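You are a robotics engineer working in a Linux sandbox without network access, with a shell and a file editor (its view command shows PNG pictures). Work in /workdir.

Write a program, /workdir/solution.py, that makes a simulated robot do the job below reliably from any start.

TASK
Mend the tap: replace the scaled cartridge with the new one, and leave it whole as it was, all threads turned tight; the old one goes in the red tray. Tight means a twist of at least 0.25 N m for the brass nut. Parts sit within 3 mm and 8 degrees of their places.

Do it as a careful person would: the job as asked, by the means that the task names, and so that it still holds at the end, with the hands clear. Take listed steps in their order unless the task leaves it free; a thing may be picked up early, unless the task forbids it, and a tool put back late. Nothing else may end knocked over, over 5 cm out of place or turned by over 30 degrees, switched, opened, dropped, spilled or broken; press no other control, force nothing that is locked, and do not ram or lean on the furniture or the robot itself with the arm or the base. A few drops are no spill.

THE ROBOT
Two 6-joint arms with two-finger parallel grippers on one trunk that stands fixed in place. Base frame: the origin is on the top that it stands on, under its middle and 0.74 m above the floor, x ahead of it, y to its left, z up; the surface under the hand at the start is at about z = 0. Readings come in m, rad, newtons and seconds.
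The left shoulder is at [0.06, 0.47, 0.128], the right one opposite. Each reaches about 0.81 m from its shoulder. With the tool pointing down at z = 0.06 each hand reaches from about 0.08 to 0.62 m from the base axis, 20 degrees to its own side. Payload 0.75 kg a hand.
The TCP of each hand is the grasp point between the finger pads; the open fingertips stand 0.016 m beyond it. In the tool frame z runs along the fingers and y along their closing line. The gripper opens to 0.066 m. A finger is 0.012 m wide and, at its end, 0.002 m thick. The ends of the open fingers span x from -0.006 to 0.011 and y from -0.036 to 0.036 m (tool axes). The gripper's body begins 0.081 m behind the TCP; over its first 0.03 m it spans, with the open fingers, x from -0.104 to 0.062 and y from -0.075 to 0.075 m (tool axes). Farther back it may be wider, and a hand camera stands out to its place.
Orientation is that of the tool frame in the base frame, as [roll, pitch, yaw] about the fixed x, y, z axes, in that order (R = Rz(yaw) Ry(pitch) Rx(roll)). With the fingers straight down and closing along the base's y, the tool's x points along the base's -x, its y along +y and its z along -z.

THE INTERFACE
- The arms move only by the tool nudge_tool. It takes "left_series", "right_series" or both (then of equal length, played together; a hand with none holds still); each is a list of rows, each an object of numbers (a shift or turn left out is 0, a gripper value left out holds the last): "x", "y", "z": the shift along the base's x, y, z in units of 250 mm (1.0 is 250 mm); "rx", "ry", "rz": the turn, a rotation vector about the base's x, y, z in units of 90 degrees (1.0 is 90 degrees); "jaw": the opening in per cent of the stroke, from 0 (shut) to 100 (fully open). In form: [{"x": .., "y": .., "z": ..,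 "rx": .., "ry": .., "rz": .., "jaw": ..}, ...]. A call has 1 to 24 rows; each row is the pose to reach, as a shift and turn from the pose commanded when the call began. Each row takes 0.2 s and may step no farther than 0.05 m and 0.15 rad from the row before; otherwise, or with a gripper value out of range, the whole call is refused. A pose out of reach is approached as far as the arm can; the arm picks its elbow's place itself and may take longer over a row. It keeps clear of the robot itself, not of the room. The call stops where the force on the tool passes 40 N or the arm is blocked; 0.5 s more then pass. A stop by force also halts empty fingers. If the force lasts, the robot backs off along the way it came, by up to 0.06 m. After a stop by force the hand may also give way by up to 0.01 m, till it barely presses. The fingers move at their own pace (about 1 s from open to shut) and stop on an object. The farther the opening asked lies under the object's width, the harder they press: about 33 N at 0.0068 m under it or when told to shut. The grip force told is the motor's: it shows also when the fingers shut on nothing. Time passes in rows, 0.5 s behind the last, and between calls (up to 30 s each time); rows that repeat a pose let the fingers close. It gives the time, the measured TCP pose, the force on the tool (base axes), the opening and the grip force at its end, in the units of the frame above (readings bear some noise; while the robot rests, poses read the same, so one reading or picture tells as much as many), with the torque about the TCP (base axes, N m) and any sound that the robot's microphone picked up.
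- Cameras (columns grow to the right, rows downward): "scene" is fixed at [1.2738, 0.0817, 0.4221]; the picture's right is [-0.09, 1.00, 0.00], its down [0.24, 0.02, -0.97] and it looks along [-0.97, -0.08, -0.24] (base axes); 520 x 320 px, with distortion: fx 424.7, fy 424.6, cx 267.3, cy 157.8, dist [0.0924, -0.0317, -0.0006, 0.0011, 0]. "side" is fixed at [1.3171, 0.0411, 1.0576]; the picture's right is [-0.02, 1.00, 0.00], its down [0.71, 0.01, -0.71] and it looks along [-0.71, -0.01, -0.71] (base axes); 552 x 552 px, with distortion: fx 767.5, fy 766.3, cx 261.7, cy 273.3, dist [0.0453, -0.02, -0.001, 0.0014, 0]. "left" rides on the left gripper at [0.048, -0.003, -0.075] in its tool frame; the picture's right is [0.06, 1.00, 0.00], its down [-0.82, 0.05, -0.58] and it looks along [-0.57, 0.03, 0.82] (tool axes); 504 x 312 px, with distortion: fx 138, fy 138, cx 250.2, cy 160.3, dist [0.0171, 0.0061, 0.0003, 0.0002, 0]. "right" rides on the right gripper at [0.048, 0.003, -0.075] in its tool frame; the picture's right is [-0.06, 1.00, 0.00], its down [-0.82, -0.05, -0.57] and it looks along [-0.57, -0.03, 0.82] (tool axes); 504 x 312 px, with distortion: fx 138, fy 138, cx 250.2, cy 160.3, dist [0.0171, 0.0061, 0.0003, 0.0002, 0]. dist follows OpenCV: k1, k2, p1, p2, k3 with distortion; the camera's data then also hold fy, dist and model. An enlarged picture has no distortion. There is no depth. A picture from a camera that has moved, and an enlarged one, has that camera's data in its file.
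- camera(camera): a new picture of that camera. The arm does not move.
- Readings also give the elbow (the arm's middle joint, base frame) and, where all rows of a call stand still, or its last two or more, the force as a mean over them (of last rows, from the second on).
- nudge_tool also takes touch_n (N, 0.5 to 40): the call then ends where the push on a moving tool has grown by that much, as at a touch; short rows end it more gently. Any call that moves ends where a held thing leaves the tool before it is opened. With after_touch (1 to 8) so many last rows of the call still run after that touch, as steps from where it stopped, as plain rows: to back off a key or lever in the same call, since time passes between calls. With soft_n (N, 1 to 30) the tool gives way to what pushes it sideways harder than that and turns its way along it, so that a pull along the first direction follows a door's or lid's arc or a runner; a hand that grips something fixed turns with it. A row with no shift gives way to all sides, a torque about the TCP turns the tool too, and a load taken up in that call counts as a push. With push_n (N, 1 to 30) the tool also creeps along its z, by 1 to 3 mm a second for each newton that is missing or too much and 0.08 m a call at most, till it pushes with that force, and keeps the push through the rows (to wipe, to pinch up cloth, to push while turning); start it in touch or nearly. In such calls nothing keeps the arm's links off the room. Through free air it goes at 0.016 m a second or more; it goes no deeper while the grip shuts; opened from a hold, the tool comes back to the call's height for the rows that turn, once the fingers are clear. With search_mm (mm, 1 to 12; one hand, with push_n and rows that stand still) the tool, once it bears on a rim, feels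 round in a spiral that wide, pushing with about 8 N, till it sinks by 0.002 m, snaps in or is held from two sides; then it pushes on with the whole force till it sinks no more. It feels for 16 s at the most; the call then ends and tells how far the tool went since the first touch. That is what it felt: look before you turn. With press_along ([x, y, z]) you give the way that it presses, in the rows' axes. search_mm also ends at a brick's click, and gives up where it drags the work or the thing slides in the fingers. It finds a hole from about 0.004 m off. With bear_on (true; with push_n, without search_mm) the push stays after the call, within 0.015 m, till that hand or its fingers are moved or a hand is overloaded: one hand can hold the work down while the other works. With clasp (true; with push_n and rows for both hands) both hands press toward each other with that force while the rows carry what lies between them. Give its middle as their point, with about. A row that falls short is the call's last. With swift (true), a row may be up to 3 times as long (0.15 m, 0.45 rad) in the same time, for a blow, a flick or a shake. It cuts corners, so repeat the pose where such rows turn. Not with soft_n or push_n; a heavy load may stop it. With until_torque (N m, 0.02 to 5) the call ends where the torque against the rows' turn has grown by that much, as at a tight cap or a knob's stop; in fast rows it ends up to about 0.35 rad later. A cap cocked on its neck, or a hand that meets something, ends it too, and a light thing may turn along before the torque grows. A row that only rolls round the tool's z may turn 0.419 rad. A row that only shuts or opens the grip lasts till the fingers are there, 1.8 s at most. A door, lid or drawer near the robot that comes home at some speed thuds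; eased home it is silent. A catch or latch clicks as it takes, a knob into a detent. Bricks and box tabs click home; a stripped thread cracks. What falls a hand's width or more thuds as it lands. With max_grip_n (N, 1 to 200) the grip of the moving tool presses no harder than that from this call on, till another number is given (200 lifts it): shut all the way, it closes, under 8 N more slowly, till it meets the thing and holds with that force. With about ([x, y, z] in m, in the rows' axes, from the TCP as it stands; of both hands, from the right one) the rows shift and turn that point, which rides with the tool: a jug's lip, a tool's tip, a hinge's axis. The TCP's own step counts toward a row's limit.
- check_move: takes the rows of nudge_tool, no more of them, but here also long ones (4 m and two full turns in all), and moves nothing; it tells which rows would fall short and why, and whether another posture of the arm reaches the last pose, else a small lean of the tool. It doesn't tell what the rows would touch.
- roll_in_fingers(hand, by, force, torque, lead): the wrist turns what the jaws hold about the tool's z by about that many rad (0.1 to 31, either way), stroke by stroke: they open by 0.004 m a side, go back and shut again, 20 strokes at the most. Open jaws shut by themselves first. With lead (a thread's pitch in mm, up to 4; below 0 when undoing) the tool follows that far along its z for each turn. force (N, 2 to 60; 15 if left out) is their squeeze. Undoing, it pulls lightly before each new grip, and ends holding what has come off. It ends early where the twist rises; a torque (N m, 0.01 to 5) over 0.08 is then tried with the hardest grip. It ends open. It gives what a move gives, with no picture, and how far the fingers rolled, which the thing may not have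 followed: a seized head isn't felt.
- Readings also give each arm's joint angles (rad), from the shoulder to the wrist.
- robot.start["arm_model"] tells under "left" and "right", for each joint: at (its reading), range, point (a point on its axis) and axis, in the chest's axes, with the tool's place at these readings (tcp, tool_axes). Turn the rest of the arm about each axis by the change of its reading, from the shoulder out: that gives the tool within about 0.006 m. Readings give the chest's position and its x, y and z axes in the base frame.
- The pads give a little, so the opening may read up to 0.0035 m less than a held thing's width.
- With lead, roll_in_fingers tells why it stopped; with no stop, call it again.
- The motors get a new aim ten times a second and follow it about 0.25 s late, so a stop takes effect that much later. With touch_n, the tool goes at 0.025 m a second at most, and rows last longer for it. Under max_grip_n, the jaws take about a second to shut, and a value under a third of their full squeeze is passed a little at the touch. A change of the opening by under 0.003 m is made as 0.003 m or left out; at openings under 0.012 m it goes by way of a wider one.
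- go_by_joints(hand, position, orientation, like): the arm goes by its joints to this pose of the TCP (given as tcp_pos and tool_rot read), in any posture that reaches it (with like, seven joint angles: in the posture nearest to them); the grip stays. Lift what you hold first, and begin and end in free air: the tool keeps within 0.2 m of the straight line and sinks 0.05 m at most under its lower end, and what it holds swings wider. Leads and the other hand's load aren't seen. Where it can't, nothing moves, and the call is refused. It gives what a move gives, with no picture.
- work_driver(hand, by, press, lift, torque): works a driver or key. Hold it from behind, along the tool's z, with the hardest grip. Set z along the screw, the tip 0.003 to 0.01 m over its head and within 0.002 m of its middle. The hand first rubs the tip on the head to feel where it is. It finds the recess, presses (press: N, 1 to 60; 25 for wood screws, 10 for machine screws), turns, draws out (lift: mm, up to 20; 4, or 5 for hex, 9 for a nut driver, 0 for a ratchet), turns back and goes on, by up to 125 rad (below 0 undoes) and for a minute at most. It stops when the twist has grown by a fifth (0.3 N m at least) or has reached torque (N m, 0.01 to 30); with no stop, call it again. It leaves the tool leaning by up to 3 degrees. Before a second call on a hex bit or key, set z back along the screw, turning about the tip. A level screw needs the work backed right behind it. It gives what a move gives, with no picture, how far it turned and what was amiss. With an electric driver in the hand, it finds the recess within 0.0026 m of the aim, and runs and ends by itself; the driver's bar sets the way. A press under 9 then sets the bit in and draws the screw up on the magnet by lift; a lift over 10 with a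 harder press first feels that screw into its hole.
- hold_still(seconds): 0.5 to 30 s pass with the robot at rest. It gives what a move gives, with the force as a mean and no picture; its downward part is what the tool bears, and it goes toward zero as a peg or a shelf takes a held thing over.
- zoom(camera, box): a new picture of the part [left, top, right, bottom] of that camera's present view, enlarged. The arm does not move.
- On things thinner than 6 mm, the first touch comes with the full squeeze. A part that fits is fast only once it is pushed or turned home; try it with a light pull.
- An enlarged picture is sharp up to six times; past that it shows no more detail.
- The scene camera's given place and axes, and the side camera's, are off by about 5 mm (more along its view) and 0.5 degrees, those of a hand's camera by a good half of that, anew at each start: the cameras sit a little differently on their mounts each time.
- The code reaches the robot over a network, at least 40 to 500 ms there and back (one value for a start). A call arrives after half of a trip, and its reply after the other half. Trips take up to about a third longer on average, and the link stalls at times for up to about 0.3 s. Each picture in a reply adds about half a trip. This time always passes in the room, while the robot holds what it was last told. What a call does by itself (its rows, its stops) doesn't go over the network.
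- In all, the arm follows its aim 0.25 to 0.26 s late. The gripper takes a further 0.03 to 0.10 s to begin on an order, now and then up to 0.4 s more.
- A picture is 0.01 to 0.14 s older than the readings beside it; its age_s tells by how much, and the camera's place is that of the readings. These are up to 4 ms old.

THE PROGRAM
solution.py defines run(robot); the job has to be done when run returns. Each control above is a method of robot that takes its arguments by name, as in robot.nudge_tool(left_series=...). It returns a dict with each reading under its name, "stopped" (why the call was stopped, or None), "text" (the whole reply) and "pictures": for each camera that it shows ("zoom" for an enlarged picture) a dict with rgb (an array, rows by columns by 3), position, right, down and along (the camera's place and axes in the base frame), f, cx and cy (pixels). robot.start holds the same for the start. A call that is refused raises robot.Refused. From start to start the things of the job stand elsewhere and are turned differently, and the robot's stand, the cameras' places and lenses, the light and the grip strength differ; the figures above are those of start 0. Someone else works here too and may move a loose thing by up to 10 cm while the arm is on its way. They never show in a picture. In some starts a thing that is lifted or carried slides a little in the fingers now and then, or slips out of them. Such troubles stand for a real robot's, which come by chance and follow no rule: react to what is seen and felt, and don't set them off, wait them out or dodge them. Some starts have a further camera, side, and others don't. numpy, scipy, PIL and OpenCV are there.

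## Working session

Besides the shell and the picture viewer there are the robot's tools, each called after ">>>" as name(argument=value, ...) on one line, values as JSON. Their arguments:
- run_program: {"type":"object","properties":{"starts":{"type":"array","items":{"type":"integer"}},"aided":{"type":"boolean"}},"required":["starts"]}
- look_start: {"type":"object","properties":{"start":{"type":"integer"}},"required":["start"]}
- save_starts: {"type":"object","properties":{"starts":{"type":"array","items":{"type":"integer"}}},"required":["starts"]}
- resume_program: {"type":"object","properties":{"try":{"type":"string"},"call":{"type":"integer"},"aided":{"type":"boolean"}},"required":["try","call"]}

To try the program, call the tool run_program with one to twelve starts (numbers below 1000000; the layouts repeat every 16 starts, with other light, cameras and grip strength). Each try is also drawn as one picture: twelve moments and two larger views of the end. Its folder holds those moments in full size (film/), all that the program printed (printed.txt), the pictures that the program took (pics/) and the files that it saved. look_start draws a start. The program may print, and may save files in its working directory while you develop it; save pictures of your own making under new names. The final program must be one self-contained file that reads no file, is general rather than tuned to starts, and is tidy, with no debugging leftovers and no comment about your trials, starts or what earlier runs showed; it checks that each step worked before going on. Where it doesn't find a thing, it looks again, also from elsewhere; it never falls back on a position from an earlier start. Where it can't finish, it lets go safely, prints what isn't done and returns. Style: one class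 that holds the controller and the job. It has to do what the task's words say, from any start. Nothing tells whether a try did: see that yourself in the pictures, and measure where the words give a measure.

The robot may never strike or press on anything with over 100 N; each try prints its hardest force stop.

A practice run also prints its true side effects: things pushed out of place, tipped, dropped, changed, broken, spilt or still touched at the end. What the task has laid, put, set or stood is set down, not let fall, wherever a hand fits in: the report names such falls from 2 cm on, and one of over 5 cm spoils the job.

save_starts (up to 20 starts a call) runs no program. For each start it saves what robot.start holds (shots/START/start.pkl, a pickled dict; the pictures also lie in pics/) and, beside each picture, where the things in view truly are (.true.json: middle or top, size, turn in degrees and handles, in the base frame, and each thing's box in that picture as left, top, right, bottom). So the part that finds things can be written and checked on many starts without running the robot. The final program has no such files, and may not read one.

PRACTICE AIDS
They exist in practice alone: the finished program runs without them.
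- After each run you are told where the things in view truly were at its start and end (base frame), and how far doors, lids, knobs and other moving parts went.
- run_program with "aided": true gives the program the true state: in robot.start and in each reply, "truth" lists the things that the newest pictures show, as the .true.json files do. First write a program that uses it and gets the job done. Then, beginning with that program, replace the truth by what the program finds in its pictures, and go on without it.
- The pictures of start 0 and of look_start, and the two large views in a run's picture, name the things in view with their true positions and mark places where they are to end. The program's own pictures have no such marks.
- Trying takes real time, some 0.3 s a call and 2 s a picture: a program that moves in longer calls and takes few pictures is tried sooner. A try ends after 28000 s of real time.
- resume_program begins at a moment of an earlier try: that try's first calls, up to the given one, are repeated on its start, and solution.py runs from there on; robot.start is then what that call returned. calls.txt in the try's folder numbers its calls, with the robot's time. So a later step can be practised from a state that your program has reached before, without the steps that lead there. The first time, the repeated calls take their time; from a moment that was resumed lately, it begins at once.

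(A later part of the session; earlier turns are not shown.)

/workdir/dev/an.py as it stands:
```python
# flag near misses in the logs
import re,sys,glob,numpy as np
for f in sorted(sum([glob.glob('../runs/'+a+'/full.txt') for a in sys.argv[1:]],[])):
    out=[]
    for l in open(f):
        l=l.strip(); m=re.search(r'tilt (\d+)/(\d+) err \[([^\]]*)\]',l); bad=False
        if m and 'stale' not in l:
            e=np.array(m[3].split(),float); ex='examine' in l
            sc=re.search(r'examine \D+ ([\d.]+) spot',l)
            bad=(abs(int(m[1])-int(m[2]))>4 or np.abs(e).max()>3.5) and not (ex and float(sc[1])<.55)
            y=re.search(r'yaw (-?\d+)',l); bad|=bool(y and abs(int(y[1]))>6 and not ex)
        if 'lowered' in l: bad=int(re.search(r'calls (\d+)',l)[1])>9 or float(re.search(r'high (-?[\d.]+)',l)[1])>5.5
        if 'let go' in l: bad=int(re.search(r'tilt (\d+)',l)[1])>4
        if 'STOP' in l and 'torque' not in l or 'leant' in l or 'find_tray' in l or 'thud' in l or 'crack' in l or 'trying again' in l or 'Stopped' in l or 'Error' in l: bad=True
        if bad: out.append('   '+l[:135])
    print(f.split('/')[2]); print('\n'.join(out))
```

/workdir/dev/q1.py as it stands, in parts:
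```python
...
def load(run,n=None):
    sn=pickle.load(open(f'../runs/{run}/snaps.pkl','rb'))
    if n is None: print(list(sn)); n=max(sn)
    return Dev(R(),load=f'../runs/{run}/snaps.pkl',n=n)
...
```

>>> run_program(starts=[200,201,202,203,204,205,206,208,209,210,213,214], aided=true)

```text
start 200: the program ran to its end; ended at 792 s after 432 calls; force stops 0; side effects: none; picture: runs/042_start200/film.png
truly, at the start (base frame, m): new cartridge middle [0.344, 0.16, 0.039], turned 40.0 degrees; cover dome middle [0.453, -0.092, 0.104], turned 135.0 degrees; tap lever middle [0.427, -0.066, 0.14], turned 135.0 degrees; red tray top [0.559, -0.233, 0.012], turned 135.0 degrees; tap leaflet middle [0.214, -0.208, 0.133], turned 131.0 degrees; tap body middle [0.433, -0.072, 0.054], turned 135.0 degrees; blue work mat middle [0.445, -0.078, 0.004], turned 135.0 degrees; red tray middle [0.559, -0.233, 0.018], turned 135.0 degrees
truly, at the end (base frame, m): new cartridge middle [0.453, -0.092, 0.105], turned -45.0 degrees; cover dome middle [0.453, -0.092, 0.104], turned 104.0 degrees; tap lever middle [0.427, -0.067, 0.14], turned 136.0 degrees; scaled cartridge middle [0.553, -0.241, 0.043], turned 105.0 degrees; red tray top [0.559, -0.233, 0.012], turned 135.0 degrees; tap leaflet middle [0.214, -0.208, 0.133], turned 131.0 degrees; charcoal towel middle [0.089, -0.709, 0.408], its own corners [[0.239, -0.838, 0.268], [-0.033, -0.573, 0.265], [-0.055, -0.581, 0.271], [0.202, -0.849, 0.265]], 9% lying open; yellow t-shirt middle [0.348, -0.652, 0.036], its own corners (two of the hem, then the upper outer ends) [[0.398, -0.581, 0.006], [0.357, -0.649, 0.005], [0.244, -0.616, 0.005], [0.441, -0.664, 0.005]], the middle of its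 top edge [0.265, -0.696, 0.006], 20% lying open; tap body middle [0.433, -0.073, 0.054], turned 135.0 degrees; washing tub middle [0.342, -0.645, 0.043], turned 135.0 degrees; red tray middle [0.559, -0.233, 0.018], turned 135.0 degrees
The tap is mended.
[432 792s] end; cpu 52 s

start 201: the program ran to its end; ended at 739 s after 481 calls; force stops 0; side effects: none; picture: runs/042_start201/film.png
truly, at the start (base frame, m): new cartridge middle [0.491, 0.108, 0.017], turned 127.0 degrees; cover dome middle [0.453, -0.092, 0.104], turned 135.0 degrees; tap lever middle [0.427, -0.066, 0.14], turned 135.0 degrees; red tray top [0.559, -0.233, 0.012], turned 135.0 degrees; tap leaflet middle [0.186, -0.24, 0.133], turned 130.0 degrees; tap body middle [0.433, -0.072, 0.054], turned 135.0 degrees; blue work mat middle [0.445, -0.078, 0.004], turned 135.0 degrees; red tray middle [0.559, -0.233, 0.018], turned 135.0 degrees
truly, at the end (base frame, m): new cartridge middle [0.453, -0.092, 0.105], turned 134.0 degrees; cover dome middle [0.453, -0.091, 0.104], turned 134.0 degrees; tap lever middle [0.428, -0.065, 0.14], turned 133.0 degrees; scaled cartridge middle [0.555, -0.242, 0.043], turned 106.0 degrees; red tray top [0.559, -0.233, 0.012], turned 135.0 degrees; tap leaflet middle [0.186, -0.24, 0.133], turned 130.0 degrees; charcoal towel middle [0.089, -0.709, 0.408], its own corners [[0.239, -0.838, 0.268], [-0.034, -0.573, 0.265], [-0.056, -0.581, 0.271], [0.202, -0.849, 0.265]], 9% lying open; yellow t-shirt middle [0.348, -0.652, 0.036], its own corners (two of the hem, then the upper outer ends) [[0.398, -0.581, 0.006], [0.357, -0.649, 0.005], [0.244, -0.616, 0.005], [0.441, -0.664, 0.005]], the middle of its top edge [0.265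, -0.696, 0.006], 20% lying open; tap body middle [0.433, -0.071, 0.054], turned 134.0 degrees; washing tub middle [0.342, -0.645, 0.043], turned 135.0 degrees; red tray middle [0.559, -0.233, 0.018], turned 135.0 degrees
the new cartridge is to be taken another way
the new cartridge sits too high
The tap is mended.
[481 739s] end; cpu 58 s

start 202: the program ran to its end; ended at 689 s after 427 calls; force stops 0; side effects: none; picture: runs/042_start202/film.png
truly, at the start (base frame, m): new cartridge middle [0.331, 0.025, 0.039], turned -37.0 degrees; cover dome middle [0.453, -0.092, 0.104], turned 135.0 degrees; tap lever middle [0.427, -0.066, 0.14], turned 135.0 degrees; red tray top [0.559, -0.233, 0.012], turned 135.0 degrees; tap leaflet middle [0.206, -0.248, 0.133], turned 131.0 degrees; tap body middle [0.433, -0.072, 0.054], turned 135.0 degrees; blue work mat middle [0.445, -0.078, 0.004], turned 135.0 degrees; red tray middle [0.559, -0.233, 0.018], turned 135.0 degrees
truly, at the end (base frame, m): new cartridge middle [0.451, -0.096, 0.105], turned -47.0 degrees; cover dome middle [0.451, -0.096, 0.104], turned 134.0 degrees; tap lever middle [0.426, -0.069, 0.14], turned 134.0 degrees; scaled cartridge middle [0.549, -0.244, 0.043], turned 104.0 degrees; red tray top [0.559, -0.234, 0.012], turned 135.0 degrees; tap leaflet middle [0.206, -0.248, 0.133], turned 131.0 degrees; charcoal towel middle [0.089, -0.709, 0.408], its own corners [[0.239, -0.838, 0.268], [-0.034, -0.573, 0.265], [-0.056, -0.581, 0.271], [0.202, -0.849, 0.265]], 9% lying open; yellow t-shirt middle [0.348, -0.652, 0.036], its own corners (two of the hem, then the upper outer ends) [[0.398, -0.581, 0.006], [0.357, -0.649, 0.005], [0.244, -0.616, 0.005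], [0.441, -0.664, 0.005]], the middle of its top edge [0.265, -0.696, 0.006], 20% lying open; tap body middle [0.432, -0.075, 0.054], turned 134.0 degrees; washing tub middle [0.342, -0.645, 0.043], turned 135.0 degrees; red tray middle [0.559, -0.234, 0.018], turned 135.0 degrees
the new cartridge isn't where it was
The tap is mended.
[427 689s] end; cpu 60 s

start 203: the program ran to its end; ended at 739 s after 474 calls; force stops 0; side effects: none; picture: runs/042_start203/film.png
truly, at the start (base frame, m): new cartridge middle [0.448, 0.07, 0.039], turned 86.0 degrees; cover dome middle [0.453, -0.092, 0.104], turned 135.0 degrees; tap lever middle [0.427, -0.066, 0.14], turned 135.0 degrees; red tray top [0.559, -0.233, 0.012], turned 135.0 degrees; tap leaflet middle [0.189, -0.217, 0.133], turned 136.0 degrees; tap body middle [0.433, -0.072, 0.054], turned 135.0 degrees; blue work mat middle [0.445, -0.078, 0.004], turned 135.0 degrees; red tray middle [0.559, -0.233, 0.018], turned 135.0 degrees
truly, at the end (base frame, m): new cartridge middle [0.453, -0.092, 0.105], turned 136.0 degrees; cover dome middle [0.453, -0.092, 0.104], turned 107.0 degrees; tap lever middle [0.428, -0.066, 0.14], turned 134.0 degrees; scaled cartridge middle [0.555, -0.24, 0.043], turned 105.0 degrees; red tray top [0.559, -0.233, 0.012], turned 135.0 degrees; tap leaflet middle [0.189, -0.217, 0.133], turned 136.0 degrees; charcoal towel middle [0.089, -0.709, 0.408], its own corners [[0.239, -0.838, 0.268], [-0.034, -0.574, 0.265], [-0.055, -0.581, 0.27], [0.202, -0.849, 0.265]], 9% lying open; yellow t-shirt middle [0.348, -0.652, 0.036], its own corners (two of the hem, then the upper outer ends) [[0.398, -0.581, 0.006], [0.357, -0.649, 0.005], [0.244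, -0.616, 0.005], [0.441, -0.664, 0.005]], the middle of its top edge [0.265, -0.696, 0.006], 20% lying open; washing tub middle [0.342, -0.645, 0.043], turned 135.0 degrees; tap body middle [0.433, -0.072, 0.054], turned 135.0 degrees; red tray middle [0.559, -0.233, 0.018], turned 135.0 degrees
the new cartridge sits too high
The tap is mended.
[474 739s] end; cpu 57 s

start 204: the program ran to its end; ended at 763 s after 481 calls; force stops 0; side effects: none; picture: runs/042_start204/film.png
truly, at the start (base frame, m): new cartridge middle [0.331, 0.147, 0.039], turned 65.0 degrees; cover dome middle [0.453, -0.092, 0.104], turned 135.0 degrees; tap lever middle [0.427, -0.066, 0.14], turned 135.0 degrees; red tray top [0.559, -0.233, 0.012], turned 135.0 degrees; tap leaflet middle [0.196, -0.211, 0.133], turned 140.0 degrees; tap body middle [0.433, -0.072, 0.054], turned 135.0 degrees; blue work mat middle [0.445, -0.078, 0.004], turned 135.0 degrees; red tray middle [0.559, -0.233, 0.018], turned 135.0 degrees
truly, at the end (base frame, m): new cartridge middle [0.452, -0.095, 0.105], turned -47.0 degrees; cover dome middle [0.452, -0.095, 0.104], turned 133.0 degrees; tap lever middle [0.427, -0.068, 0.14], turned 133.0 degrees; scaled cartridge middle [0.553, -0.241, 0.043], turned 103.0 degrees; red tray top [0.559, -0.233, 0.012], turned 135.0 degrees; tap leaflet middle [0.196, -0.211, 0.133], turned 140.0 degrees; charcoal towel middle [0.089, -0.709, 0.408], its own corners [[0.239, -0.838, 0.268], [-0.034, -0.573, 0.265], [-0.056, -0.581, 0.271], [0.202, -0.849, 0.265]], 9% lying open; yellow t-shirt middle [0.348, -0.652, 0.036], its own corners (two of the hem, then the upper outer ends) [[0.398, -0.581, 0.006], [0.357, -0.649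, 0.005], [0.244, -0.616, 0.005], [0.441, -0.664, 0.005]], the middle of its top edge [0.265, -0.696, 0.006], 20% lying open; tap body middle [0.433, -0.074, 0.054], turned 133.0 degrees; washing tub middle [0.342, -0.645, 0.043], turned 135.0 degrees; red tray middle [0.559, -0.233, 0.018], turned 135.0 degrees
the new cartridge sits too high
the nut isn't where it was
The tap is mended.
[481 763s] end; cpu 65 s

start 205: the program ran to its end; ended at 713 s after 397 calls; force stops 0; side effects: none; picture: runs/042_start205/film.png
truly, at the start (base frame, m): new cartridge middle [0.344, 0.043, 0.039], turned -31.0 degrees; cover dome middle [0.453, -0.092, 0.104], turned 135.0 degrees; tap lever middle [0.427, -0.066, 0.14], turned 135.0 degrees; red tray top [0.559, -0.233, 0.012], turned 135.0 degrees; tap leaflet middle [0.298, -0.248, 0.133], turned 135.0 degrees; tap body middle [0.433, -0.072, 0.054], turned 135.0 degrees; blue work mat middle [0.445, -0.078, 0.004], turned 135.0 degrees; red tray middle [0.559, -0.233, 0.018], turned 135.0 degrees
truly, at the end (base frame, m): new cartridge middle [0.453, -0.091, 0.105], turned -44.0 degrees; cover dome middle [0.453, -0.092, 0.104], turned 106.0 degrees; tap lever middle [0.428, -0.066, 0.14], turned 134.0 degrees; scaled cartridge middle [0.553, -0.239, 0.043], turned 106.0 degrees; red tray top [0.559, -0.233, 0.012], turned 135.0 degrees; tap leaflet middle [0.298, -0.248, 0.133], turned 135.0 degrees; charcoal towel middle [0.089, -0.709, 0.408], its own corners [[0.239, -0.838, 0.268], [-0.034, -0.573, 0.265], [-0.056, -0.581, 0.271], [0.202, -0.849, 0.265]], 9% lying open; yellow t-shirt middle [0.348, -0.652, 0.036], its own corners (two of the hem, then the upper outer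 ends) [[0.398, -0.581, 0.006], [0.357, -0.649, 0.005], [0.244, -0.616, 0.005], [0.441, -0.664, 0.005]], the middle of its top edge [0.265, -0.696, 0.006], 20% lying open; washing tub middle [0.342, -0.645, 0.043], turned 135.0 degrees; tap body middle [0.433, -0.072, 0.054], turned 135.0 degrees; red tray middle [0.559, -0.233, 0.018], turned 135.0 degrees
The tap is mended.
[397 713s] end; cpu 47 s

start 206: the program ran to its end; ended at 564 s after 374 calls; force stops 0; side effects: none; picture: runs/042_start206/film.png
truly, at the start (base frame, m): new cartridge middle [0.314, 0.018, 0.039], turned -59.0 degrees; cover dome middle [0.453, -0.092, 0.104], turned 135.0 degrees; tap lever middle [0.427, -0.066, 0.14], turned 135.0 degrees; red tray top [0.559, -0.233, 0.012], turned 135.0 degrees; tap leaflet middle [0.189, -0.236, 0.133], turned 127.0 degrees; tap body middle [0.433, -0.072, 0.054], turned 135.0 degrees; blue work mat middle [0.445, -0.078, 0.004], turned 135.0 degrees; red tray middle [0.559, -0.233, 0.018], turned 135.0 degrees
truly, at the end (base frame, m): new cartridge middle [0.451, -0.095, 0.105], turned -47.0 degrees; cover dome middle [0.452, -0.095, 0.104], turned 134.0 degrees; tap lever middle [0.427, -0.068, 0.14], turned 133.0 degrees; scaled cartridge middle [0.552, -0.241, 0.043], turned 103.0 degrees; red tray top [0.559, -0.233, 0.012], turned 135.0 degrees; tap leaflet middle [0.189, -0.236, 0.133], turned 127.0 degrees; charcoal towel middle [0.089, -0.709, 0.408], its own corners [[0.239, -0.838, 0.268], [-0.034, -0.573, 0.265], [-0.056, -0.581, 0.271], [0.202, -0.849, 0.265]], 9% lying open; yellow t-shirt middle [0.348, -0.652, 0.036], its own corners (two of the hem, then the upper outer ends) [[0.398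, -0.581, 0.006], [0.357, -0.649, 0.005], [0.244, -0.616, 0.005], [0.441, -0.664, 0.005]], the middle of its top edge [0.265, -0.696, 0.006], 20% lying open; tap body middle [0.433, -0.075, 0.054], turned 133.0 degrees; washing tub middle [0.342, -0.645, 0.043], turned 135.0 degrees; red tray middle [0.559, -0.233, 0.018], turned 135.0 degrees
The tap is mended.
[374 564s] end; cpu 47 s

start 208: the program ran to its end; ended at 681 s after 399 calls; force stops 0; side effects: none; picture: runs/042_start208/film.png
truly, at the start (base frame, m): new cartridge middle [0.331, 0.107, 0.039], turned 154.0 degrees; cover dome middle [0.453, -0.092, 0.104], turned 135.0 degrees; tap lever middle [0.427, -0.066, 0.14], turned 135.0 degrees; red tray top [0.559, -0.233, 0.012], turned 135.0 degrees; tap leaflet middle [0.196, -0.208, 0.133], turned 148.0 degrees; tap body middle [0.433, -0.072, 0.054], turned 135.0 degrees; blue work mat middle [0.445, -0.078, 0.004], turned 135.0 degrees; red tray middle [0.559, -0.233, 0.018], turned 135.0 degrees
truly, at the end (base frame, m): new cartridge middle [0.452, -0.093, 0.105], turned 136.0 degrees; cover dome middle [0.452, -0.092, 0.104], turned 136.0 degrees; tap lever middle [0.426, -0.068, 0.14], turned 136.0 degrees; scaled cartridge middle [0.557, -0.239, 0.043], turned 106.0 degrees; red tray top [0.559, -0.233, 0.012], turned 135.0 degrees; tap leaflet middle [0.196, -0.208, 0.133], turned 148.0 degrees; charcoal towel middle [0.089, -0.709, 0.408], its own corners [[0.239, -0.838, 0.268], [-0.034, -0.573, 0.265], [-0.055, -0.581, 0.271], [0.202, -0.849, 0.265]], 9% lying open; yellow t-shirt middle [0.348, -0.652, 0.036], its own corners (two of the hem, then the upper outer ends) [[0.398, -0.581, 0.006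], [0.357, -0.649, 0.005], [0.244, -0.616, 0.005], [0.441, -0.664, 0.005]], the middle of its top edge [0.265, -0.696, 0.006], 20% lying open; washing tub middle [0.342, -0.645, 0.043], turned 135.0 degrees; tap body middle [0.432, -0.073, 0.054], turned 135.0 degrees; red tray middle [0.559, -0.233, 0.018], turned 135.0 degrees
The tap is mended.
[399 681s] end; cpu 48 s

start 209: the simulator could not run this start; take another

start 210: the program ran to its end; ended at 873 s after 464 calls; force stops 0; side effects: none; picture: runs/042_start210/film.png
truly, at the start (base frame, m): new cartridge middle [0.331, 0.147, 0.039], turned -169.0 degrees; cover dome middle [0.453, -0.092, 0.104], turned 135.0 degrees; tap lever middle [0.427, -0.066, 0.14], turned 135.0 degrees; red tray top [0.559, -0.233, 0.012], turned 135.0 degrees; tap leaflet middle [0.205, -0.199, 0.133], turned 136.0 degrees; tap body middle [0.433, -0.072, 0.054], turned 135.0 degrees; blue work mat middle [0.445, -0.078, 0.004], turned 135.0 degrees; red tray middle [0.559, -0.233, 0.018], turned 135.0 degrees
truly, at the end (base frame, m): new cartridge middle [0.453, -0.092, 0.105], turned 135.0 degrees; cover dome middle [0.453, -0.092, 0.104], turned 105.0 degrees; tap lever middle [0.427, -0.067, 0.14], turned 137.0 degrees; scaled cartridge middle [0.554, -0.241, 0.043], turned 105.0 degrees; red tray top [0.559, -0.233, 0.012], turned 135.0 degrees; tap leaflet middle [0.205, -0.199, 0.133], turned 136.0 degrees; yellow t-shirt middle [0.348, -0.652, 0.036], its own corners (two of the hem, then the upper outer ends) [[0.398, -0.581, 0.006], [0.357, -0.649, 0.005], [0.244, -0.616, 0.005], [0.441, -0.664, 0.005]], the middle of its top edge [0.265, -0.696, 0.006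], 20% lying open; washing tub middle [0.342, -0.645, 0.043], turned 135.0 degrees; tap body middle [0.433, -0.072, 0.054], turned 135.0 degrees; red tray middle [0.559, -0.233, 0.018], turned 135.0 degrees
the nut slipped out of the fingers
The tap is mended.
[464 873s] end; cpu 62 s

start 213: the program ran to its end; ended at 656 s after 425 calls; force stops 0; side effects: none; picture: runs/042_start213/film.png
truly, at the start (base frame, m): new cartridge middle [0.356, 0.052, 0.039], turned 97.0 degrees; cover dome middle [0.262, -0.099, 0.104], turned 45.0 degrees; tap lever middle [0.287, -0.073, 0.14], turned 45.0 degrees; red tray top [0.12, -0.205, 0.012], turned 45.0 degrees; folded t-shirt middle [0.361, 0.675, 0.036], turned 46.0 degrees; folded t-shirt middle [0.365, 0.667, 0.015], turned 44.0 degrees; pile board middle [0.366, 0.666, 0.003], turned 45.0 degrees; tap body middle [0.281, -0.079, 0.054], turned 45.0 degrees; blue work mat middle [0.276, -0.092, 0.004], turned 45.0 degrees; red tray middle [0.12, -0.205, 0.018], turned 45.0 degrees; tap leaflet middle [0.226, 0.195, 0.133], turned 49.0 degrees
truly, at the end (base frame, m): new cartridge middle [0.26, -0.101, 0.105], turned -135.0 degrees; cover dome middle [0.26, -0.101, 0.104], turned 45.0 degrees; tap lever middle [0.286, -0.075, 0.14], turned 46.0 degrees; scaled cartridge middle [0.124, -0.211, 0.043], turned 75.0 degrees; red tray top [0.121, -0.205, 0.012], turned 45.0 degrees; tap leaflet middle [0.226, 0.195, 0.133], turned 49.0 degrees; red tray middle [0.121, -0.205, 0.018], turned 45.0 degrees; tap body middle [0.28, -0.081, 0.054], turned 45.0 degrees; blue work mat middle [0.276, -0.092, 0.004], turned 45.0 degrees; folded t-shirt middle [0.361, 0.675, 0.036],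 turned 46.0 degrees
the new cartridge sits too high
The tap is mended.
[425 656s] end; cpu 52 s

start 214: the program ran to its end; ended at 850 s after 514 calls; force stops 0; side effects: none; picture: runs/042_start214/film.png
truly, at the start (base frame, m): new cartridge middle [0.426, 0.054, 0.039], turned 103.0 degrees; cover dome middle [0.262, -0.099, 0.104], turned 45.0 degrees; tap lever middle [0.287, -0.073, 0.14], turned 45.0 degrees; red tray top [0.12, -0.205, 0.012], turned 45.0 degrees; folded t-shirt middle [0.361, 0.675, 0.036], turned 46.0 degrees; tap body middle [0.281, -0.079, 0.054], turned 45.0 degrees; folded t-shirt middle [0.365, 0.667, 0.015], turned 44.0 degrees; red tray middle [0.12, -0.205, 0.018], turned 45.0 degrees; pile board middle [0.366, 0.666, 0.003], turned 45.0 degrees; blue work mat middle [0.276, -0.092, 0.004], turned 45.0 degrees; tap leaflet middle [0.21, 0.204, 0.133], turned 36.0 degrees
truly, at the end (base frame, m): new cartridge middle [0.259, -0.103, 0.105], turned 44.0 degrees; cover dome middle [0.26, -0.103, 0.104], turned 74.0 degrees; tap lever middle [0.285, -0.077, 0.14], turned 45.0 degrees; scaled cartridge middle [0.124, -0.211, 0.043], turned 75.0 degrees; red tray top [0.12, -0.205, 0.012], turned 45.0 degrees; tap leaflet middle [0.21, 0.204, 0.133], turned 36.0 degrees; red tray middle [0.12, -0.205, 0.018], turned 45.0 degrees; tap body middle [0.279, -0.083, 0.054], turned 45.0 degrees; blue work mat middle [0.276, -0.092, 0.004], turned 45.0 degrees; folded t-shirt middle [0.361, 0.675, 0.036], turned 46.0 degrees
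the new cartridge slipped out of the fingers
the new cartridge slipped out of the fingers
The tap is mended.
[514 850s] end; cpu 88 s
```

View /workdir/runs/042_start202/film.png

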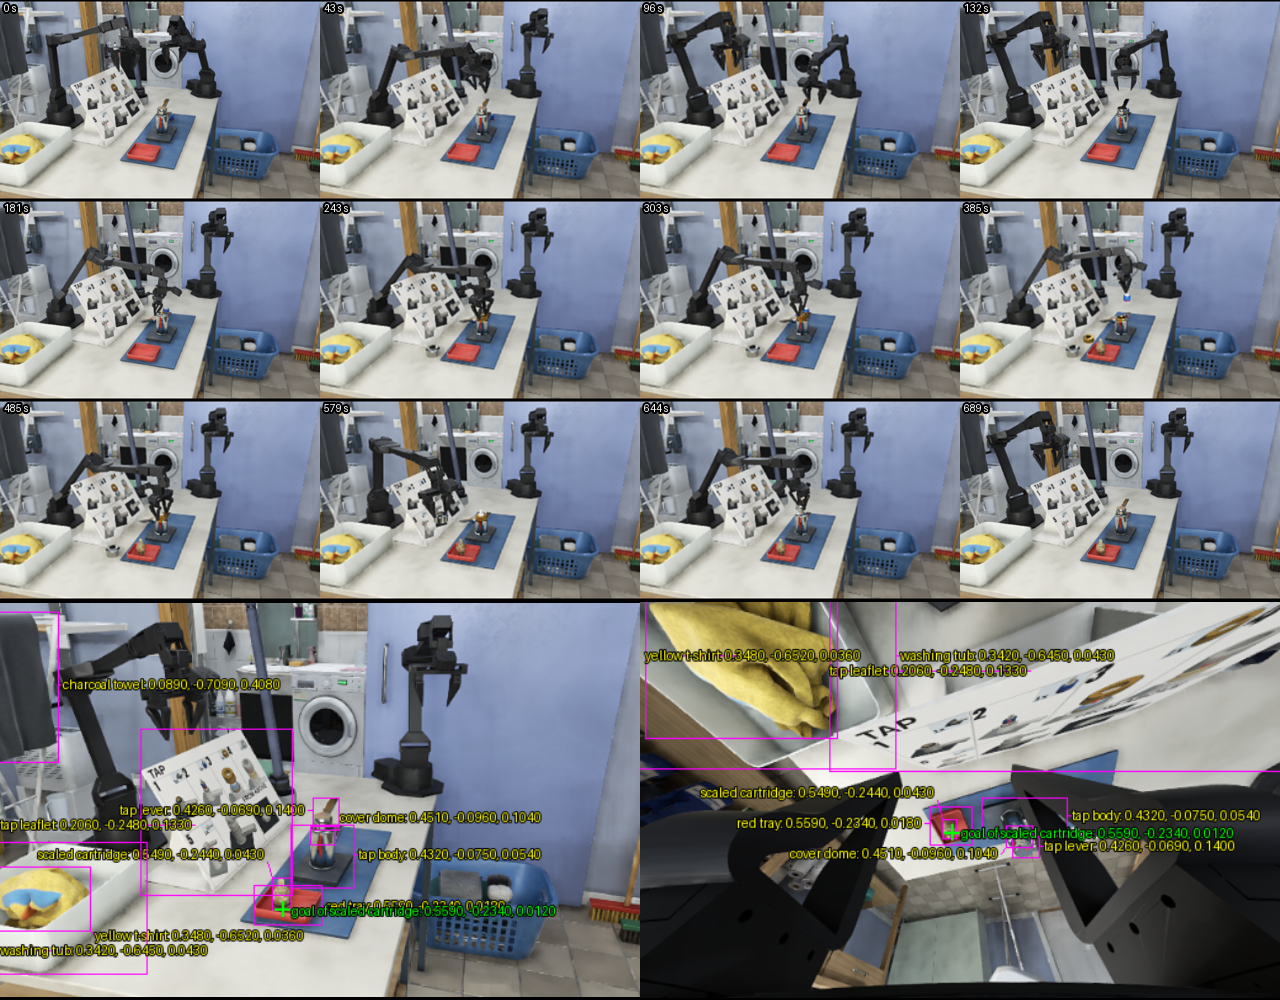

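```bash
cd /workdir/dev; python3 an.py '042*'; cat > q5.py <<'E'
import pickle,sys,glob,numpy as np
for d in sorted(sum([glob.glob('../runs/'+a) for a in sys.argv[1:]],[])):
    try: D=pickle.load(open(d+'/data.pkl','rb'))
    except Exception: continue
    last=None; out=[]
    for e in D:
        t=e['truth'].get('tap body')
        if not t or 'tap body' not in e['fresh']: continue
        v=np.r_[np.array(t['centre'][:2])*1e3,t['yaw']].round()
        if last is None: first=v
        if last is not None and (v!=last).any(): out.append(f"{e['n']}:{e['tag'][:14]}{(v-first).astype(int).tolist()}")
        last=v
    print(d.split('/')[-1],' '.join(out))
E
python3 q5.py '042*'
```

```text
042_start200
   [373 688s] lowered dome high 0.7 calls 12 r [  0.6   1.  113.2] tilt [-2.3 -8.6] hd -105 F [0.0, -0.8, -0.6] Mz 0.0 w 0.0547
042_start201
   the new cartridge is to be taken another way; trying again
   the new cartridge sits too high; trying again
   [295 474s] lowered new cartridge high 1.1 calls 13 r [ -0.1   2.1 142. ] tilt [-0.3 -9.1] hd -90 F [-2.5, -1.8, -2.4] Mz 0.0 w 0.0078
   [426 666s] lowered dome high 2.2 calls 10 r [ -0.6   1.3 113.7] tilt [-0.1 -8.7] hd -90 F [-4.0, -3.5, -2.6] Mz 0.04 w 0.0552
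042_start202
   the new cartridge isn't where it was; trying again
   [167 309s] hold nut [0.85, 0.87] d [0.4 0.5] -2.8 tilt 2/2 err [-1.9 -4.4  1.1]
   [370 605s] lowered dome high 0.5 calls 10 r [ -0.1   1.7 125.2] tilt [ 0.2 -7.9] hd -90 F [1.3, 2.0, 1.6] Mz 0.01 w 0.0554
042_start203
   the new cartridge sits too high; trying again
   [416 653s] lowered dome high 1.1 calls 10 r [  0.8   1.9 113.2] tilt [ -4.4 -16.9] hd -105 F [-1.4, -1.7, -0.2] Mz 0.04 w 0.0543
042_start204
   [83 157s] hold lever [0.84, 0.85] d [ 0.4 -0.6] 0.0 tilt 1/1 err [-4.  -1.   0.3] yaw 1
   [170 300s] hold nut [0.87, 0.89] d [ 0.1 -0. ] 0.4 tilt 0/1 err [-9.7 -5.8  0.6]
   [177 308s] locate nut [0.87] [-198  143   10] tilt 0/0 err [-5.3 -4.4  0.3]
   the new cartridge sits too high; trying again
   [255 412s] hold new cartridge [0.74, 0.74] d [-0.5 -4.1] -1.8 tilt 2/1 err [ 0.  -0.2  4.1] yaw 2
   the nut isn't where it was; trying again
   [429 688s] lowered dome high 0.3 calls 12 r [  0.3   2.6 113.9] tilt [ 2.2 -8.3] hd -75 F [-1.7, -1.6, -1.3] Mz 0.0 w 0.0545
042_start205
   [244 444s] lowered nut high 2.6 calls 11 r [ -0.    2.  119.1] tilt [-0. -8.] hd -90 F [-4.5, -3.9, -1.8] Mz 0.0 w 0.0488
   [337 615s] lowered dome high 1.1 calls 14 r [  0.7   1.4 112.7] tilt [-2.4 -8.4] hd -105 F [2.6, 3.3, 2.4] Mz 0.0 w 0.0544
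042_start206
   [318 486s] lowered dome high 0.9 calls 10 r [ -0.    0.7 113.2] tilt [ 2.2 -8.2] hd -75 F [1.6, 1.0, -0.5] Mz 0.05 w 0.0544
042_start208
   [341 586s] lowered dome high 1.3 calls 10 r [  0.5   1.5 112.8] tilt [ 0.  -9.6] hd -90 F [-1.0, -0.4, -0.3] Mz 0.04 w 0.055
042_start210
   [266 508s] STOP nudge_tool stopped in row 8 (right hand): the held thing left the tool; the commanded pose is now the
   the nut slipped out of the fingers; trying again
   [405 767s] lowered dome high 1.4 calls 10 r [  1.    1.  113.5] tilt [-2.3 -8.7] hd -105 F [3.1, 2.3, 1.3] Mz -0.02 w 0.0545
042_start213
   the new cartridge sits too high; trying again
   [372 586s] lowered dome high 1.4 calls 10 r [  0.5   0.4 111.3] tilt [0.7 0.2] hd 15 F [0.8, 0.0, -0.5] Mz -0.02 w 0.0546
042_start214
   [134 243s] hold nut [0.82, 0.82] d [ 0.  -0.3] -0.2 tilt 0/0 err [-2.1 -3.8  0.5]
   [138 253s] hold nut [0.88, 0.88] d [-0.2  0.3] -0.0 tilt 0/0 err [-3.1 -4.6  1.1]
   [145 260s] locate nut [0.86] [124  77  18] tilt 0/0 err [-2.3 -4.   0.2]
   [189 323s] STOP nudge_tool stopped in row 8 (right hand): the held thing left the tool; the commanded pose is now the
   the new cartridge slipped out of the fingers; trying again
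   [220 377s] STOP nudge_tool stopped in row 7 (right hand): the held thing left the tool; the commanded pose is now the
   the new cartridge slipped out of the fingers; trying again
   [258 450s] let go new cartridge tilt 90 r [127.  -72.7  32.7] tilt [-0.2 12.7] hd 90 F [0.4, -0.1, 7.3] Mz 0.03 w 0.0332
   [293 517s] hold new cartridge [0.72, 0.77, 0.75, 0.77] d [6.8 6.7] 2.3 tilt 86/76 err [ 1.   1.6 -0.4]
   [458 770s] lowered dome high 0.8 calls 10 r [  0.5   0.1 112.8] tilt [0.3 0. ] hd 30 F [-0.4, -1.4, -1.9] Mz 0.02 w 0.0552
042_start200 429:stand_aside[0, -1, 0]
042_start201 385:tighten_nut[0, 1, -1]
042_start202 167:hold nut[-1, -3, -1]
042_start203 
042_start204 166:hold nut[0, -2, -2]
042_start205 
042_start206 131:hold nut[0, -2, -2] 371:stand_aside[0, -3, -2]
042_start208 301:tighten_nut[-1, -1, 0]
042_start210 
042_start213 103:seat nut[1, 0, 0] 140:hold nut[-1, -2, 0]
042_start214 134:hold nut[-2, -4, 0]
```

```bash
cd /workdir/dev; cat ../src/3_arm.py
```

```text
class TapMender:
    """Knows where the arms and the things are, moves the hands and does the job."""

    def __init__(self, robot):
        self.robot, self.now, self.sounds = robot, robot.start, ""
        self.arms = {hand: self.arm_geometry(hand) for hand in ("left", "right")}
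        self.state = np.zeros(STATES)
        self.cov = np.diag(np.concatenate(list(SPREADS.values()))) ** 2
        self.shots = dict(robot.start["pictures"])
        self.fixed_cameras = [camera for camera in self.shots if camera not in self.arms]
        self.mount = {hand: inv(self.read_pose(hand)) @ self.given_pose(self.shots[hand]) for hand in self.arms}
        self.last_joints = {hand: self.joints(hand) for hand in self.arms}
        self.hand = self.worker = None
        self.aim, self.tied, self.bias = None, False, np.zeros((2, 6))
        self.on_tap = {name: np.eye(4) for name in (OLD, "nut", "dome", "lever")}  # poses on their seats
        self.loose, self.lost, self.heights = {}, {}, {}
        self.leaflet = flat(0, BOXES["mat"][1] / 2, 0)  # till it is seen, right at the mat's edge
        self.held, self.hold, self.held_width = None, None, 0.0
        self.arm_radius, self.wrong_yaw, self.nut_turned = 0.026, None, 0.0

    def call(self, control, **args):
        try:
            reply = getattr(self.robot, control)(**args)
        except self.robot.Refused as refusal:
            raise Retry(f"{control} was refused: {refusal}")
        if "right_tcp_pos" in reply:
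            self.now = reply
            self.sounds += "".join(line for line in reply["text"].splitlines() if line.startswith("heard"))
            if "leant on" in reply["text"]:
                self.arm_radius = min(self.arm_radius + 0.004, 0.034)
        return reply

    # ---- The arms ----

    def arm_geometry(self, hand):
        model = self.now["arm_model"][hand]
        chest = pose(np.array(self.now["chest axes"]).T, self.now["chest position"])
        live = np.flatnonzero(length(np.array(model["axis"])) > 0.5)
        return dict(live=live, at=np.array(model["at"])[live], points=put(chest, model["point"])[live],
                    axes=unit(np.array(model["axis"])[live] @ chest[:3, :3].T),
                    tool=chest @ rigid(model["tool_axes"], model["tcp"]))

    def shoulder(self, hand):
        return self.arms[hand]["points"][1]

    def forward(self, hand, q):
        """The tool's pose and the joints' points and axes."""
        arm, T, points, axes = self.arms[hand], np.eye(4), [], []
        for point, axis, angle in zip(arm["points"], arm["axes"], q - arm["at"]):
            points.append(put(T, point))
            axes.append(T[:3, :3] @ axis)
            R = rot(axis * angle)
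            T = T @ pose(R, point - R @ point)
        return T @ arm["tool"], np.array(points), np.array(axes)

    def inverse(self, hand, goal, q):
        """The joint angles near q that bring the tool to the goal, or None."""
        q = np.array(q, float)
        for _ in range(60):
            T, points, axes = self.forward(hand, q)
            error = gap(T, goal)
            if np.abs(error).max() < 2e-5:
                return np.r_[q[:5], (q[5] + np.pi) % TURN - np.pi]
            J = np.vstack([np.cross(axes, T[:3, 3] - points).T, axes.T])
            step = np.linalg.solve(J.T @ J + 1e-6 * np.eye(6), J.T @ error)
            q += step * min(1, 0.25 / np.abs(step[:5]).max(), 1 / np.abs(step).max())
        return None

    def read_pose(self, hand):
        return pose(Rotation.from_euler("xyz", self.now[hand + "_tool_rot"]).as_matrix(), self.now[hand + "_tcp_pos"])

    def joints(self, hand):
        """The joints as read, to the finer resolution of the tool's reading."""
        q = np.array(self.now[hand + "_joint angles"])[self.arms[hand]["live"]]
        fine = self.inverse(hand, self.read_pose(hand), q)
        return q if fine is None or np.abs(fine - q).max() > 0.05 else fine

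    def tool(self):
        """Where the hand in use truly is."""
        return self.forward(self.hand, self.joints(self.hand) + self.state[AT[self.hand]])[0]

    def opening(self):
        return self.now[self.hand + "_gripper_width"]

    def joints_for(self, goal, near):
        """What the joints will read when the hand in use is truly at the goal."""
        offsets = self.state[AT[self.hand]]
        q = self.inverse(self.hand, goal, near + offsets)
        if q is None or abs(q[3]) > TURN / 4:
            raise Retry("a pose is out of reach")
        return q - offsets

    # ---- Moving. The robot takes steps from the pose last commanded, which is kept as the aim. ----

    def nudge(self, steps, jaw=None, **how):
        """Plays rows of nudges from the aim; tells why the call was stopped, if it was."""
        rows = [dict(zip(("x", "y", "z", "rx", "ry", "rz"), map(float, step / np.repeat([0.25, np.pi / 2], 3))))
                for step in steps]
        if jaw is not None:
            rows = [dict(row, jaw=100 * jaw / JAW) for row in rows]
        reply = self.call("nudge_tool", **{self.hand + "_series": rows}, **how)
        stop = reply["stopped"]
        if not stop:
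            self.aim = nudged(self.aim, steps[-1])
        else:
            self.aim, self.tied = self.read_pose(self.hand) if "the measured one" in stop else self.resting_aim(), False
            if "left the tool" in stop:
                self.call("hold_still", seconds=1.5)
        if self.held and self.opening() < self.held_width - 0.004:
            raise Retry(f"the {self.lose(self.held)} slipped out of the fingers")
        if "out of reach" in reply["text"]:
            self.tie()
            raise Retry("the arm fell short")
        return stop

    def set_jaw(self, opening):
        self.nudge([np.zeros(6)], opening)

    def slack(self, q):
        points = self.forward(self.hand, q)[1]
        return SLACK + length((points[4] - points[1])[:2]) * SLACK_PER_M + self.bias

    def resting_aim(self):
        """The command under which the arm stays where it is."""
        q = self.joints(self.hand)
        return self.forward(self.hand, q + self.slack(q).mean(0))[0]

    def tie(self):
        """Commands the present pose outright, so that the aim is known exactly again."""
        aim, like = self.resting_aim(), np.zeros(7)
        like[self.arms[self.hand]["live"]] = self.joints(self.hand)
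        with suppress(Retry):
            stop = self.call("go_by_joints", hand=self.hand, position=aim[:3, 3].tolist(), like=like.tolist(),
                             orientation=Rotation.from_matrix(aim[:3, :3]).as_euler("xyz").tolist())["stopped"]
            self.aim, self.tied = aim, not stop

    def follow(self, path, jaw=None, touching=False):
        """Leads the joints along a path, allowing for their friction and sag. In free air it
        learns from where they stop, and leaves the command where they don't creep."""
        q = self.joints(self.hand)
        if np.abs(path[-1] - q)[:3].max() > 0.1:
            self.bias *= 0.3
        back, on = self.slack(q)
        aim = self.inverse(self.hand, self.aim, q)
        share = np.full(6, 0.5) if aim is None else ((aim - q - back) / (on - back)).clip(0, 1)
        aims = []
        for to in path:
            share, q = (share + (to - q) / 0.001).clip(0, 1), to
            back, on = self.slack(q)
            aims.append(self.forward(self.hand, q + back + share * (on - back))[0])
        aims += [aims[-1], aims[-1], aims[-1] if touching else self.forward(self.hand, q + (back + on) / 2)[0]]
        rows = [self.aim]
        for aim in aims:
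            step = gap(rows[-1], aim)
            parts = int(max(length(step[:3]) / 0.045, length(step[3:]) / 0.14)) + 1
            rows += list(nudged(rows[-1], np.linspace(0, step, parts + 1)[1:]))
        for part in np.array_split(rows[1:], (len(rows) + 20) // 22):
            stop = self.nudge([gap(self.aim, T) for T in part], jaw)
            if stop:
                return stop
        if not touching:
            self.bias += 0.5 * (q - self.joints(self.hand)).clip(-0.005, 0.005) * [share == 0, share == 1]
        return None

    def move(self, goal, step=0.015, touching=False):
        """Goes straight to the goal, slowing toward its end."""
        start, path = self.tool(), [self.joints(self.hand)]
        way = gap(start, goal)
        count = int(max(length(way[:3]) / step, length(way[3:]) / 0.08)) + 1
        for share in np.sin(np.linspace(0, np.pi / 2, count + 1)[1:]):
            path.append(self.joints_for(nudged(start, way * share), path[-1]))
        return self.follow(path[1:], touching=touching)

    def relax(self):
        self.follow([self.joints(self.hand)])

    def settle(self, goal):
        for _ in range(3):
            error = gap(self.tool(), goal)
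            if length(error[:2]) < 0.0007 and abs(error[2]) < 0.0015 and length(error[3:]) < 0.012:
                break
            if self.move(goal):
                raise Retry("the hand met something")

    def bear_down(self, force):
        """Presses straight down with about that force, then eases off."""
        q = self.joints(self.hand)
        T, points, axes = self.forward(self.hand, q)
        give = np.cross(axes, T[:3, 3] - points) @ (-force * UP) / STIFFNESS
        self.follow(np.linspace(q, q + give, 7)[1:], touching=True)
        self.relax()

    def roll(self):
        """The wrist's roll, anticlockwise as seen from above."""
        arm = self.arms[self.hand]
        return -self.joints(self.hand)[5] * np.sign(arm["axes"][5] @ arm["tool"][:3, 2])

    def spin(self, angle, step=0.4, **how):
        """Rolls the wrist alone, anticlockwise as seen from above."""
        calls = int(abs(angle) / step / 22) + 1
        shares = np.r_[np.linspace(0, 1, int(abs(angle) / step / calls) + 2)[1:], 1]
        for _ in range(calls):
            stop = self.nudge(np.outer(shares, np.r_[0, 0, 0, -self.aim[:3, 2] * angle / calls]), **how)
            if stop:
                return stop
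        return None

    def eased(self, T, room=0.002):
        """The pose T, leaning outward as far as the reach and the elbow ask for."""
        side = unit(np.cross(T[:3, 3] - self.shoulder(self.hand), UP))
        poses = nudged(T, np.outer(np.arange(0, 1, 0.01), np.r_[0, 0, 0, side]))
        return poses[self.arm_room(self.hand, poses).clip(None, room).argmax()]

    def raised(self, T, z):
        """The pose T lifted to the height z; it leans no sooner than it has to."""
        if z <= T[2, 3]:
            return T
        straight = lifted(T, z - T[2, 3])
        return nudged(straight, gap(straight, self.eased(straight)) * min((z - T[2, 3]) / 0.02, 1))

    def hover(self, T, z, width):
        """The pose T, at a part of that width, drawn back till the open hand is above the height z and under
        nothing: along the fingers, or aslant where the hand would brush something that way."""
        slant, far = np.meshgrid([0, 0.4, -0.4, 0.8, -0.8], np.arange(0, 0.15, 0.002))
        poses = T @ pose(p=-far[..., None] * vector(np.sin(slant), 0, np.cos(slant)))
        P, on_the_way = put(poses, hand_points(JAW)), put(poses, hand_points(opening_for(width)))
        room = np.minimum(P[..., 2] - z, self.clearance(P) - 0.002).min(-1).clip(None, 0)
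        wanted = 0.002 - 0.08 * hand_points(JAW)[:, 2].clip(-0.08, 0)
        passing = np.minimum.accumulate((self.clearance(on_the_way, overhang=True) - wanted).min(-1).clip(None, 0))
        return self.eased(poses.reshape(-1, 4, 4)[(room + 3 * passing - 0.02 * far - 0.002 * np.abs(slant)).argmax()])

    def travel(self, goal, jaw=None):
        """Goes to the goal; where the trunk or the leaflet is in the way, with the arm drawn in meanwhile."""
        if not self.tied:
            self.tie()
        margin, path = self.route(self.joints(self.hand), goal)
        if margin < -0.005:
            least, detour = np.inf, [self.joints(self.hand)]
            for stop in [self.drawn_in(self.bearing(self.hand, T[:3, 3])) for T in (self.tool(), goal)] + [goal]:
                room, leg = self.route(detour[-1], stop)
                least, detour = min(least, room), detour + leg
            if least > margin + 0.004:
                margin, path = least, detour
        if margin < -0.015:
            raise Retry("no clear way")
        if self.follow(path, jaw):
            raise Retry("the arm was stopped on its way")

    def route(self, q, goal):
        """The margin and the joints' path of the way from q up, across and down to the goal, at the lowest
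        height that clears everything."""
        offsets, best = self.state[AT[self.hand]], (-np.inf, [q])
        start = self.forward(self.hand, q + offsets)[0]
        for level in np.arange(min(start[2, 3], goal[2, 3]), 0.4, 0.02):
            with suppress(Retry):
                first = self.joints_for(self.raised(start, level), q)
                last = self.joints_for(self.raised(goal, level), first)
                count = int(np.abs((last - first) * [1, 1, 1, 0.5, 0.5, 0.5]).max() / 0.045) + 2
                across = first + np.outer(0.5 - 0.5 * np.cos(np.linspace(0, np.pi, count + 1)), last - first)
                margin = self.passage(np.array([self.forward(self.hand, q + offsets)[0] for q in across]))
                if margin > best[0]:
                    best = margin, self.shaft(start, level, first)[::-1] + list(across) + self.shaft(goal, level, last)
                if margin > 0:
                    break
        return best

    def shaft(self, T, level, q):
        """The joints' path from the level, where they read q, straight down to the pose T."""
        path, drop = [q], level - T[2, 3]
        if drop <= 0:
            return []
        for share in np.linspace(0, np.pi, int(drop / 0.015) + 3)[1:]:
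            path.append(self.joints_for(self.raised(T, T[2, 3] + drop * (0.5 + 0.5 * np.cos(share))), path[-1]))
        return path

    def use(self, hand):
        """Puts the hand in use aside and goes on with the other."""
        if hand != self.hand:
            if self.hand:
                self.stand_aside()
            self.hand, self.tied, self.bias = hand, False, np.zeros((2, 6))
            self.aim = self.resting_aim()

    def drawn_in(self, heading):
        """The pose of the hand held high and near its shoulder, toward that heading."""
        return down(vector(*(self.shoulder(self.hand) + 0.25 * vector(np.cos(heading), np.sin(heading), 0))[:2], 0.325), heading)

    def stand_aside(self):
        self.travel(self.drawn_in(-0.5 * np.sign(self.shoulder(self.hand)[1])), JAW)
```

```bash
cd /workdir/dev; for s in 202 214 203; do echo == $s; awk '/take_off nut/,/take_off old/' ../runs/042_start$s/full.txt | cut -c1-150 | head -22; done
```

```text
== 202
[115 216s] ===== take_off nut
[121 228s] seen nut 0.70 rise 0.5 tilt 0/0 err [-0.8 -0.8  0.5]
[123 230s] find_again tray [0. 0.]
[129 241s] spin 5.69 r [  0.   -0.3 113.3] tilt [-0.2  0.1] hd 71 F [-1.8, -1.0, -0.4] Mz -0.07 w 0.0484
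[138 258s] spin 5.69 r [  0.2   0.1 116.9] tilt [-0.  -0.1] hd 71 F [-1.6, -3.2, -0.4] Mz 0.0 w 0.0488
[146 272s] spin 5.70 r [  0.1   1.1 114.1] tilt [-0.1  0.2] hd 72 F [-1.7, -2.4, 1.1] Mz -0.06 w 0.0486
[153 285s] spin 5.70 r [ -0.4   0.  114.1] tilt [-0.2  0. ] hd 72 F [0.5, -0.3, -0.2] Mz 0.0 w 0.0488
[165 307s] closed on nut r [  0.1   0.7 118.2] tilt [-0.1 -8.6] hd -90 F [1.9, 1.4, 1.6] Mz 0.04 w 0.0491
[167 309s] hold nut [0.85, 0.87] d [0.4 0.5] -2.8 tilt 2/2 err [-1.9 -4.4  1.1]
[170 318s] reg  [-1.  -3.2  0.1] [(25, 31), (39, 47), (16, 19)]
[171 318s] hold nut [0.9, 0.9] d [-0.1 -0. ] -0.1 tilt 0/0 err [-0.5 -1.9  0.5]
[172 321s] let go nut tilt 0 r [-76.2 132.1  23.1] tilt [ 0.1 -5.8] hd -89 F [-1.6, -1.7, 8.5] Mz 0.01 w 0.0491
[178 326s] locate nut [0.83] [-77 133  10] tilt 0/0 err [ 0.4 -1.4  0. ]
[178 326s] ===== take_off old cartridge
== 214
[80 148s] ===== take_off nut
[86 156s] seen nut 0.80 rise 0.8 tilt 1/0 err [-0.5 -1.1  0.8]
[93 168s] spin 5.70 r [  0.2  -0.5 114.8] tilt [0.1 0.1] hd -180 F [-0.1, -2.2, 0.0] Mz -0.03 w 0.0484
[101 184s] spin 5.69 r [ -0.   -0.  114.9] tilt [0.1 0. ] hd 180 F [1.3, -0.1, -1.2] Mz -0.06 w 0.0488
[110 200s] spin 5.70 r [  1.3  -0.4 114.4] tilt [0.2 0.1] hd 180 F [2.1, 2.0, 0.4] Mz -0.08 w 0.048
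[119 217s] spin 5.69 r [  0.1  -0.2 115.3] tilt [0.1 0. ] hd -180 F [-0.6, -0.8, 0.2] Mz -0.02 w 0.0488
[132 240s] closed on nut r [ -0.5  -0.2 115.5] tilt [ 0.1 -0.1] hd 15 F [1.0, 2.0, 0.5] Mz -0.02 w 0.0484
[134 243s] hold nut [0.82, 0.82] d [ 0.  -0.3] -0.2 tilt 0/0 err [-2.1 -3.8  0.5]
[138 253s] hold nut [0.88, 0.88] d [-0.2  0.3] -0.0 tilt 0/0 err [-3.1 -4.6  1.1]
[139 255s] let go nut tilt 0 r [123.6  76.3  27.9] tilt [-0.1 -0. ] hd 45 F [-1.1, -0.9, 15.3] Mz -0.02 w 0.0484
[145 260s] locate nut [0.86] [124  77  18] tilt 0/0 err [-2.3 -4.   0.2]
[145 260s] ===== take_off old cartridge
== 203
[118 210s] ===== take_off nut
[123 219s] reg  [ 1.7 -2.   0.6] [(58, 73), (75, 75), (40, 84)]
[124 219s] seen nut 0.77 rise 0.2 tilt 1/0 err [-0.2  0.6  0.2]
[131 231s] spin 5.69 r [  0.1   0.3 115.1] tilt [-0.   0.1] hd 72 F [-2.6, -2.2, 0.4] Mz -0.07 w 0.0486
[138 245s] spin 5.70 r [  0.1   0.1 114.2] tilt [-0.1  0. ] hd 72 F [-2.9, -0.8, 0.3] Mz -0.06 w 0.049
[145 258s] spin 5.69 r [ -0.    0.4 114.7] tilt [0.1 0.1] hd 72 F [-2.7, -2.2, -0.1] Mz -0.03 w 0.0483
[154 274s] spin 5.70 r [  0.2  -0.1 117.2] tilt [ 0.1 -0.2] hd 72 F [-3.3, -3.2, -1.5] Mz 0.0 w 0.049
[168 298s] closed on nut r [  0.5   1.2 116.7] tilt [-0.  -8.7] hd -90 F [0.6, 1.0, -0.1] Mz 0.01 w 0.049
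[170 301s] hold nut [0.87, 0.87] d [ 1.1 -1.8] -0.4 tilt 0/0 err [-0.7 -0.7  1.6]
[174 310s] hold nut [0.92, 0.92] d [ 0.1 -0.2] 0.2 tilt 0/1 err [ 0.7 -1.6  1.5]
[175 312s] let go nut tilt 0 r [-186.   144.7   19.6] tilt [-4.2 -7.5] hd -120 F [0.0, -1.3, 10.1] Mz -0.03 w 0.049
[181 317s] locate nut [0.89] [-187  145   11] tilt 0/0 err [ 1.2 -1.4  0.6]
[181 317s] ===== take_off old cartridge
```

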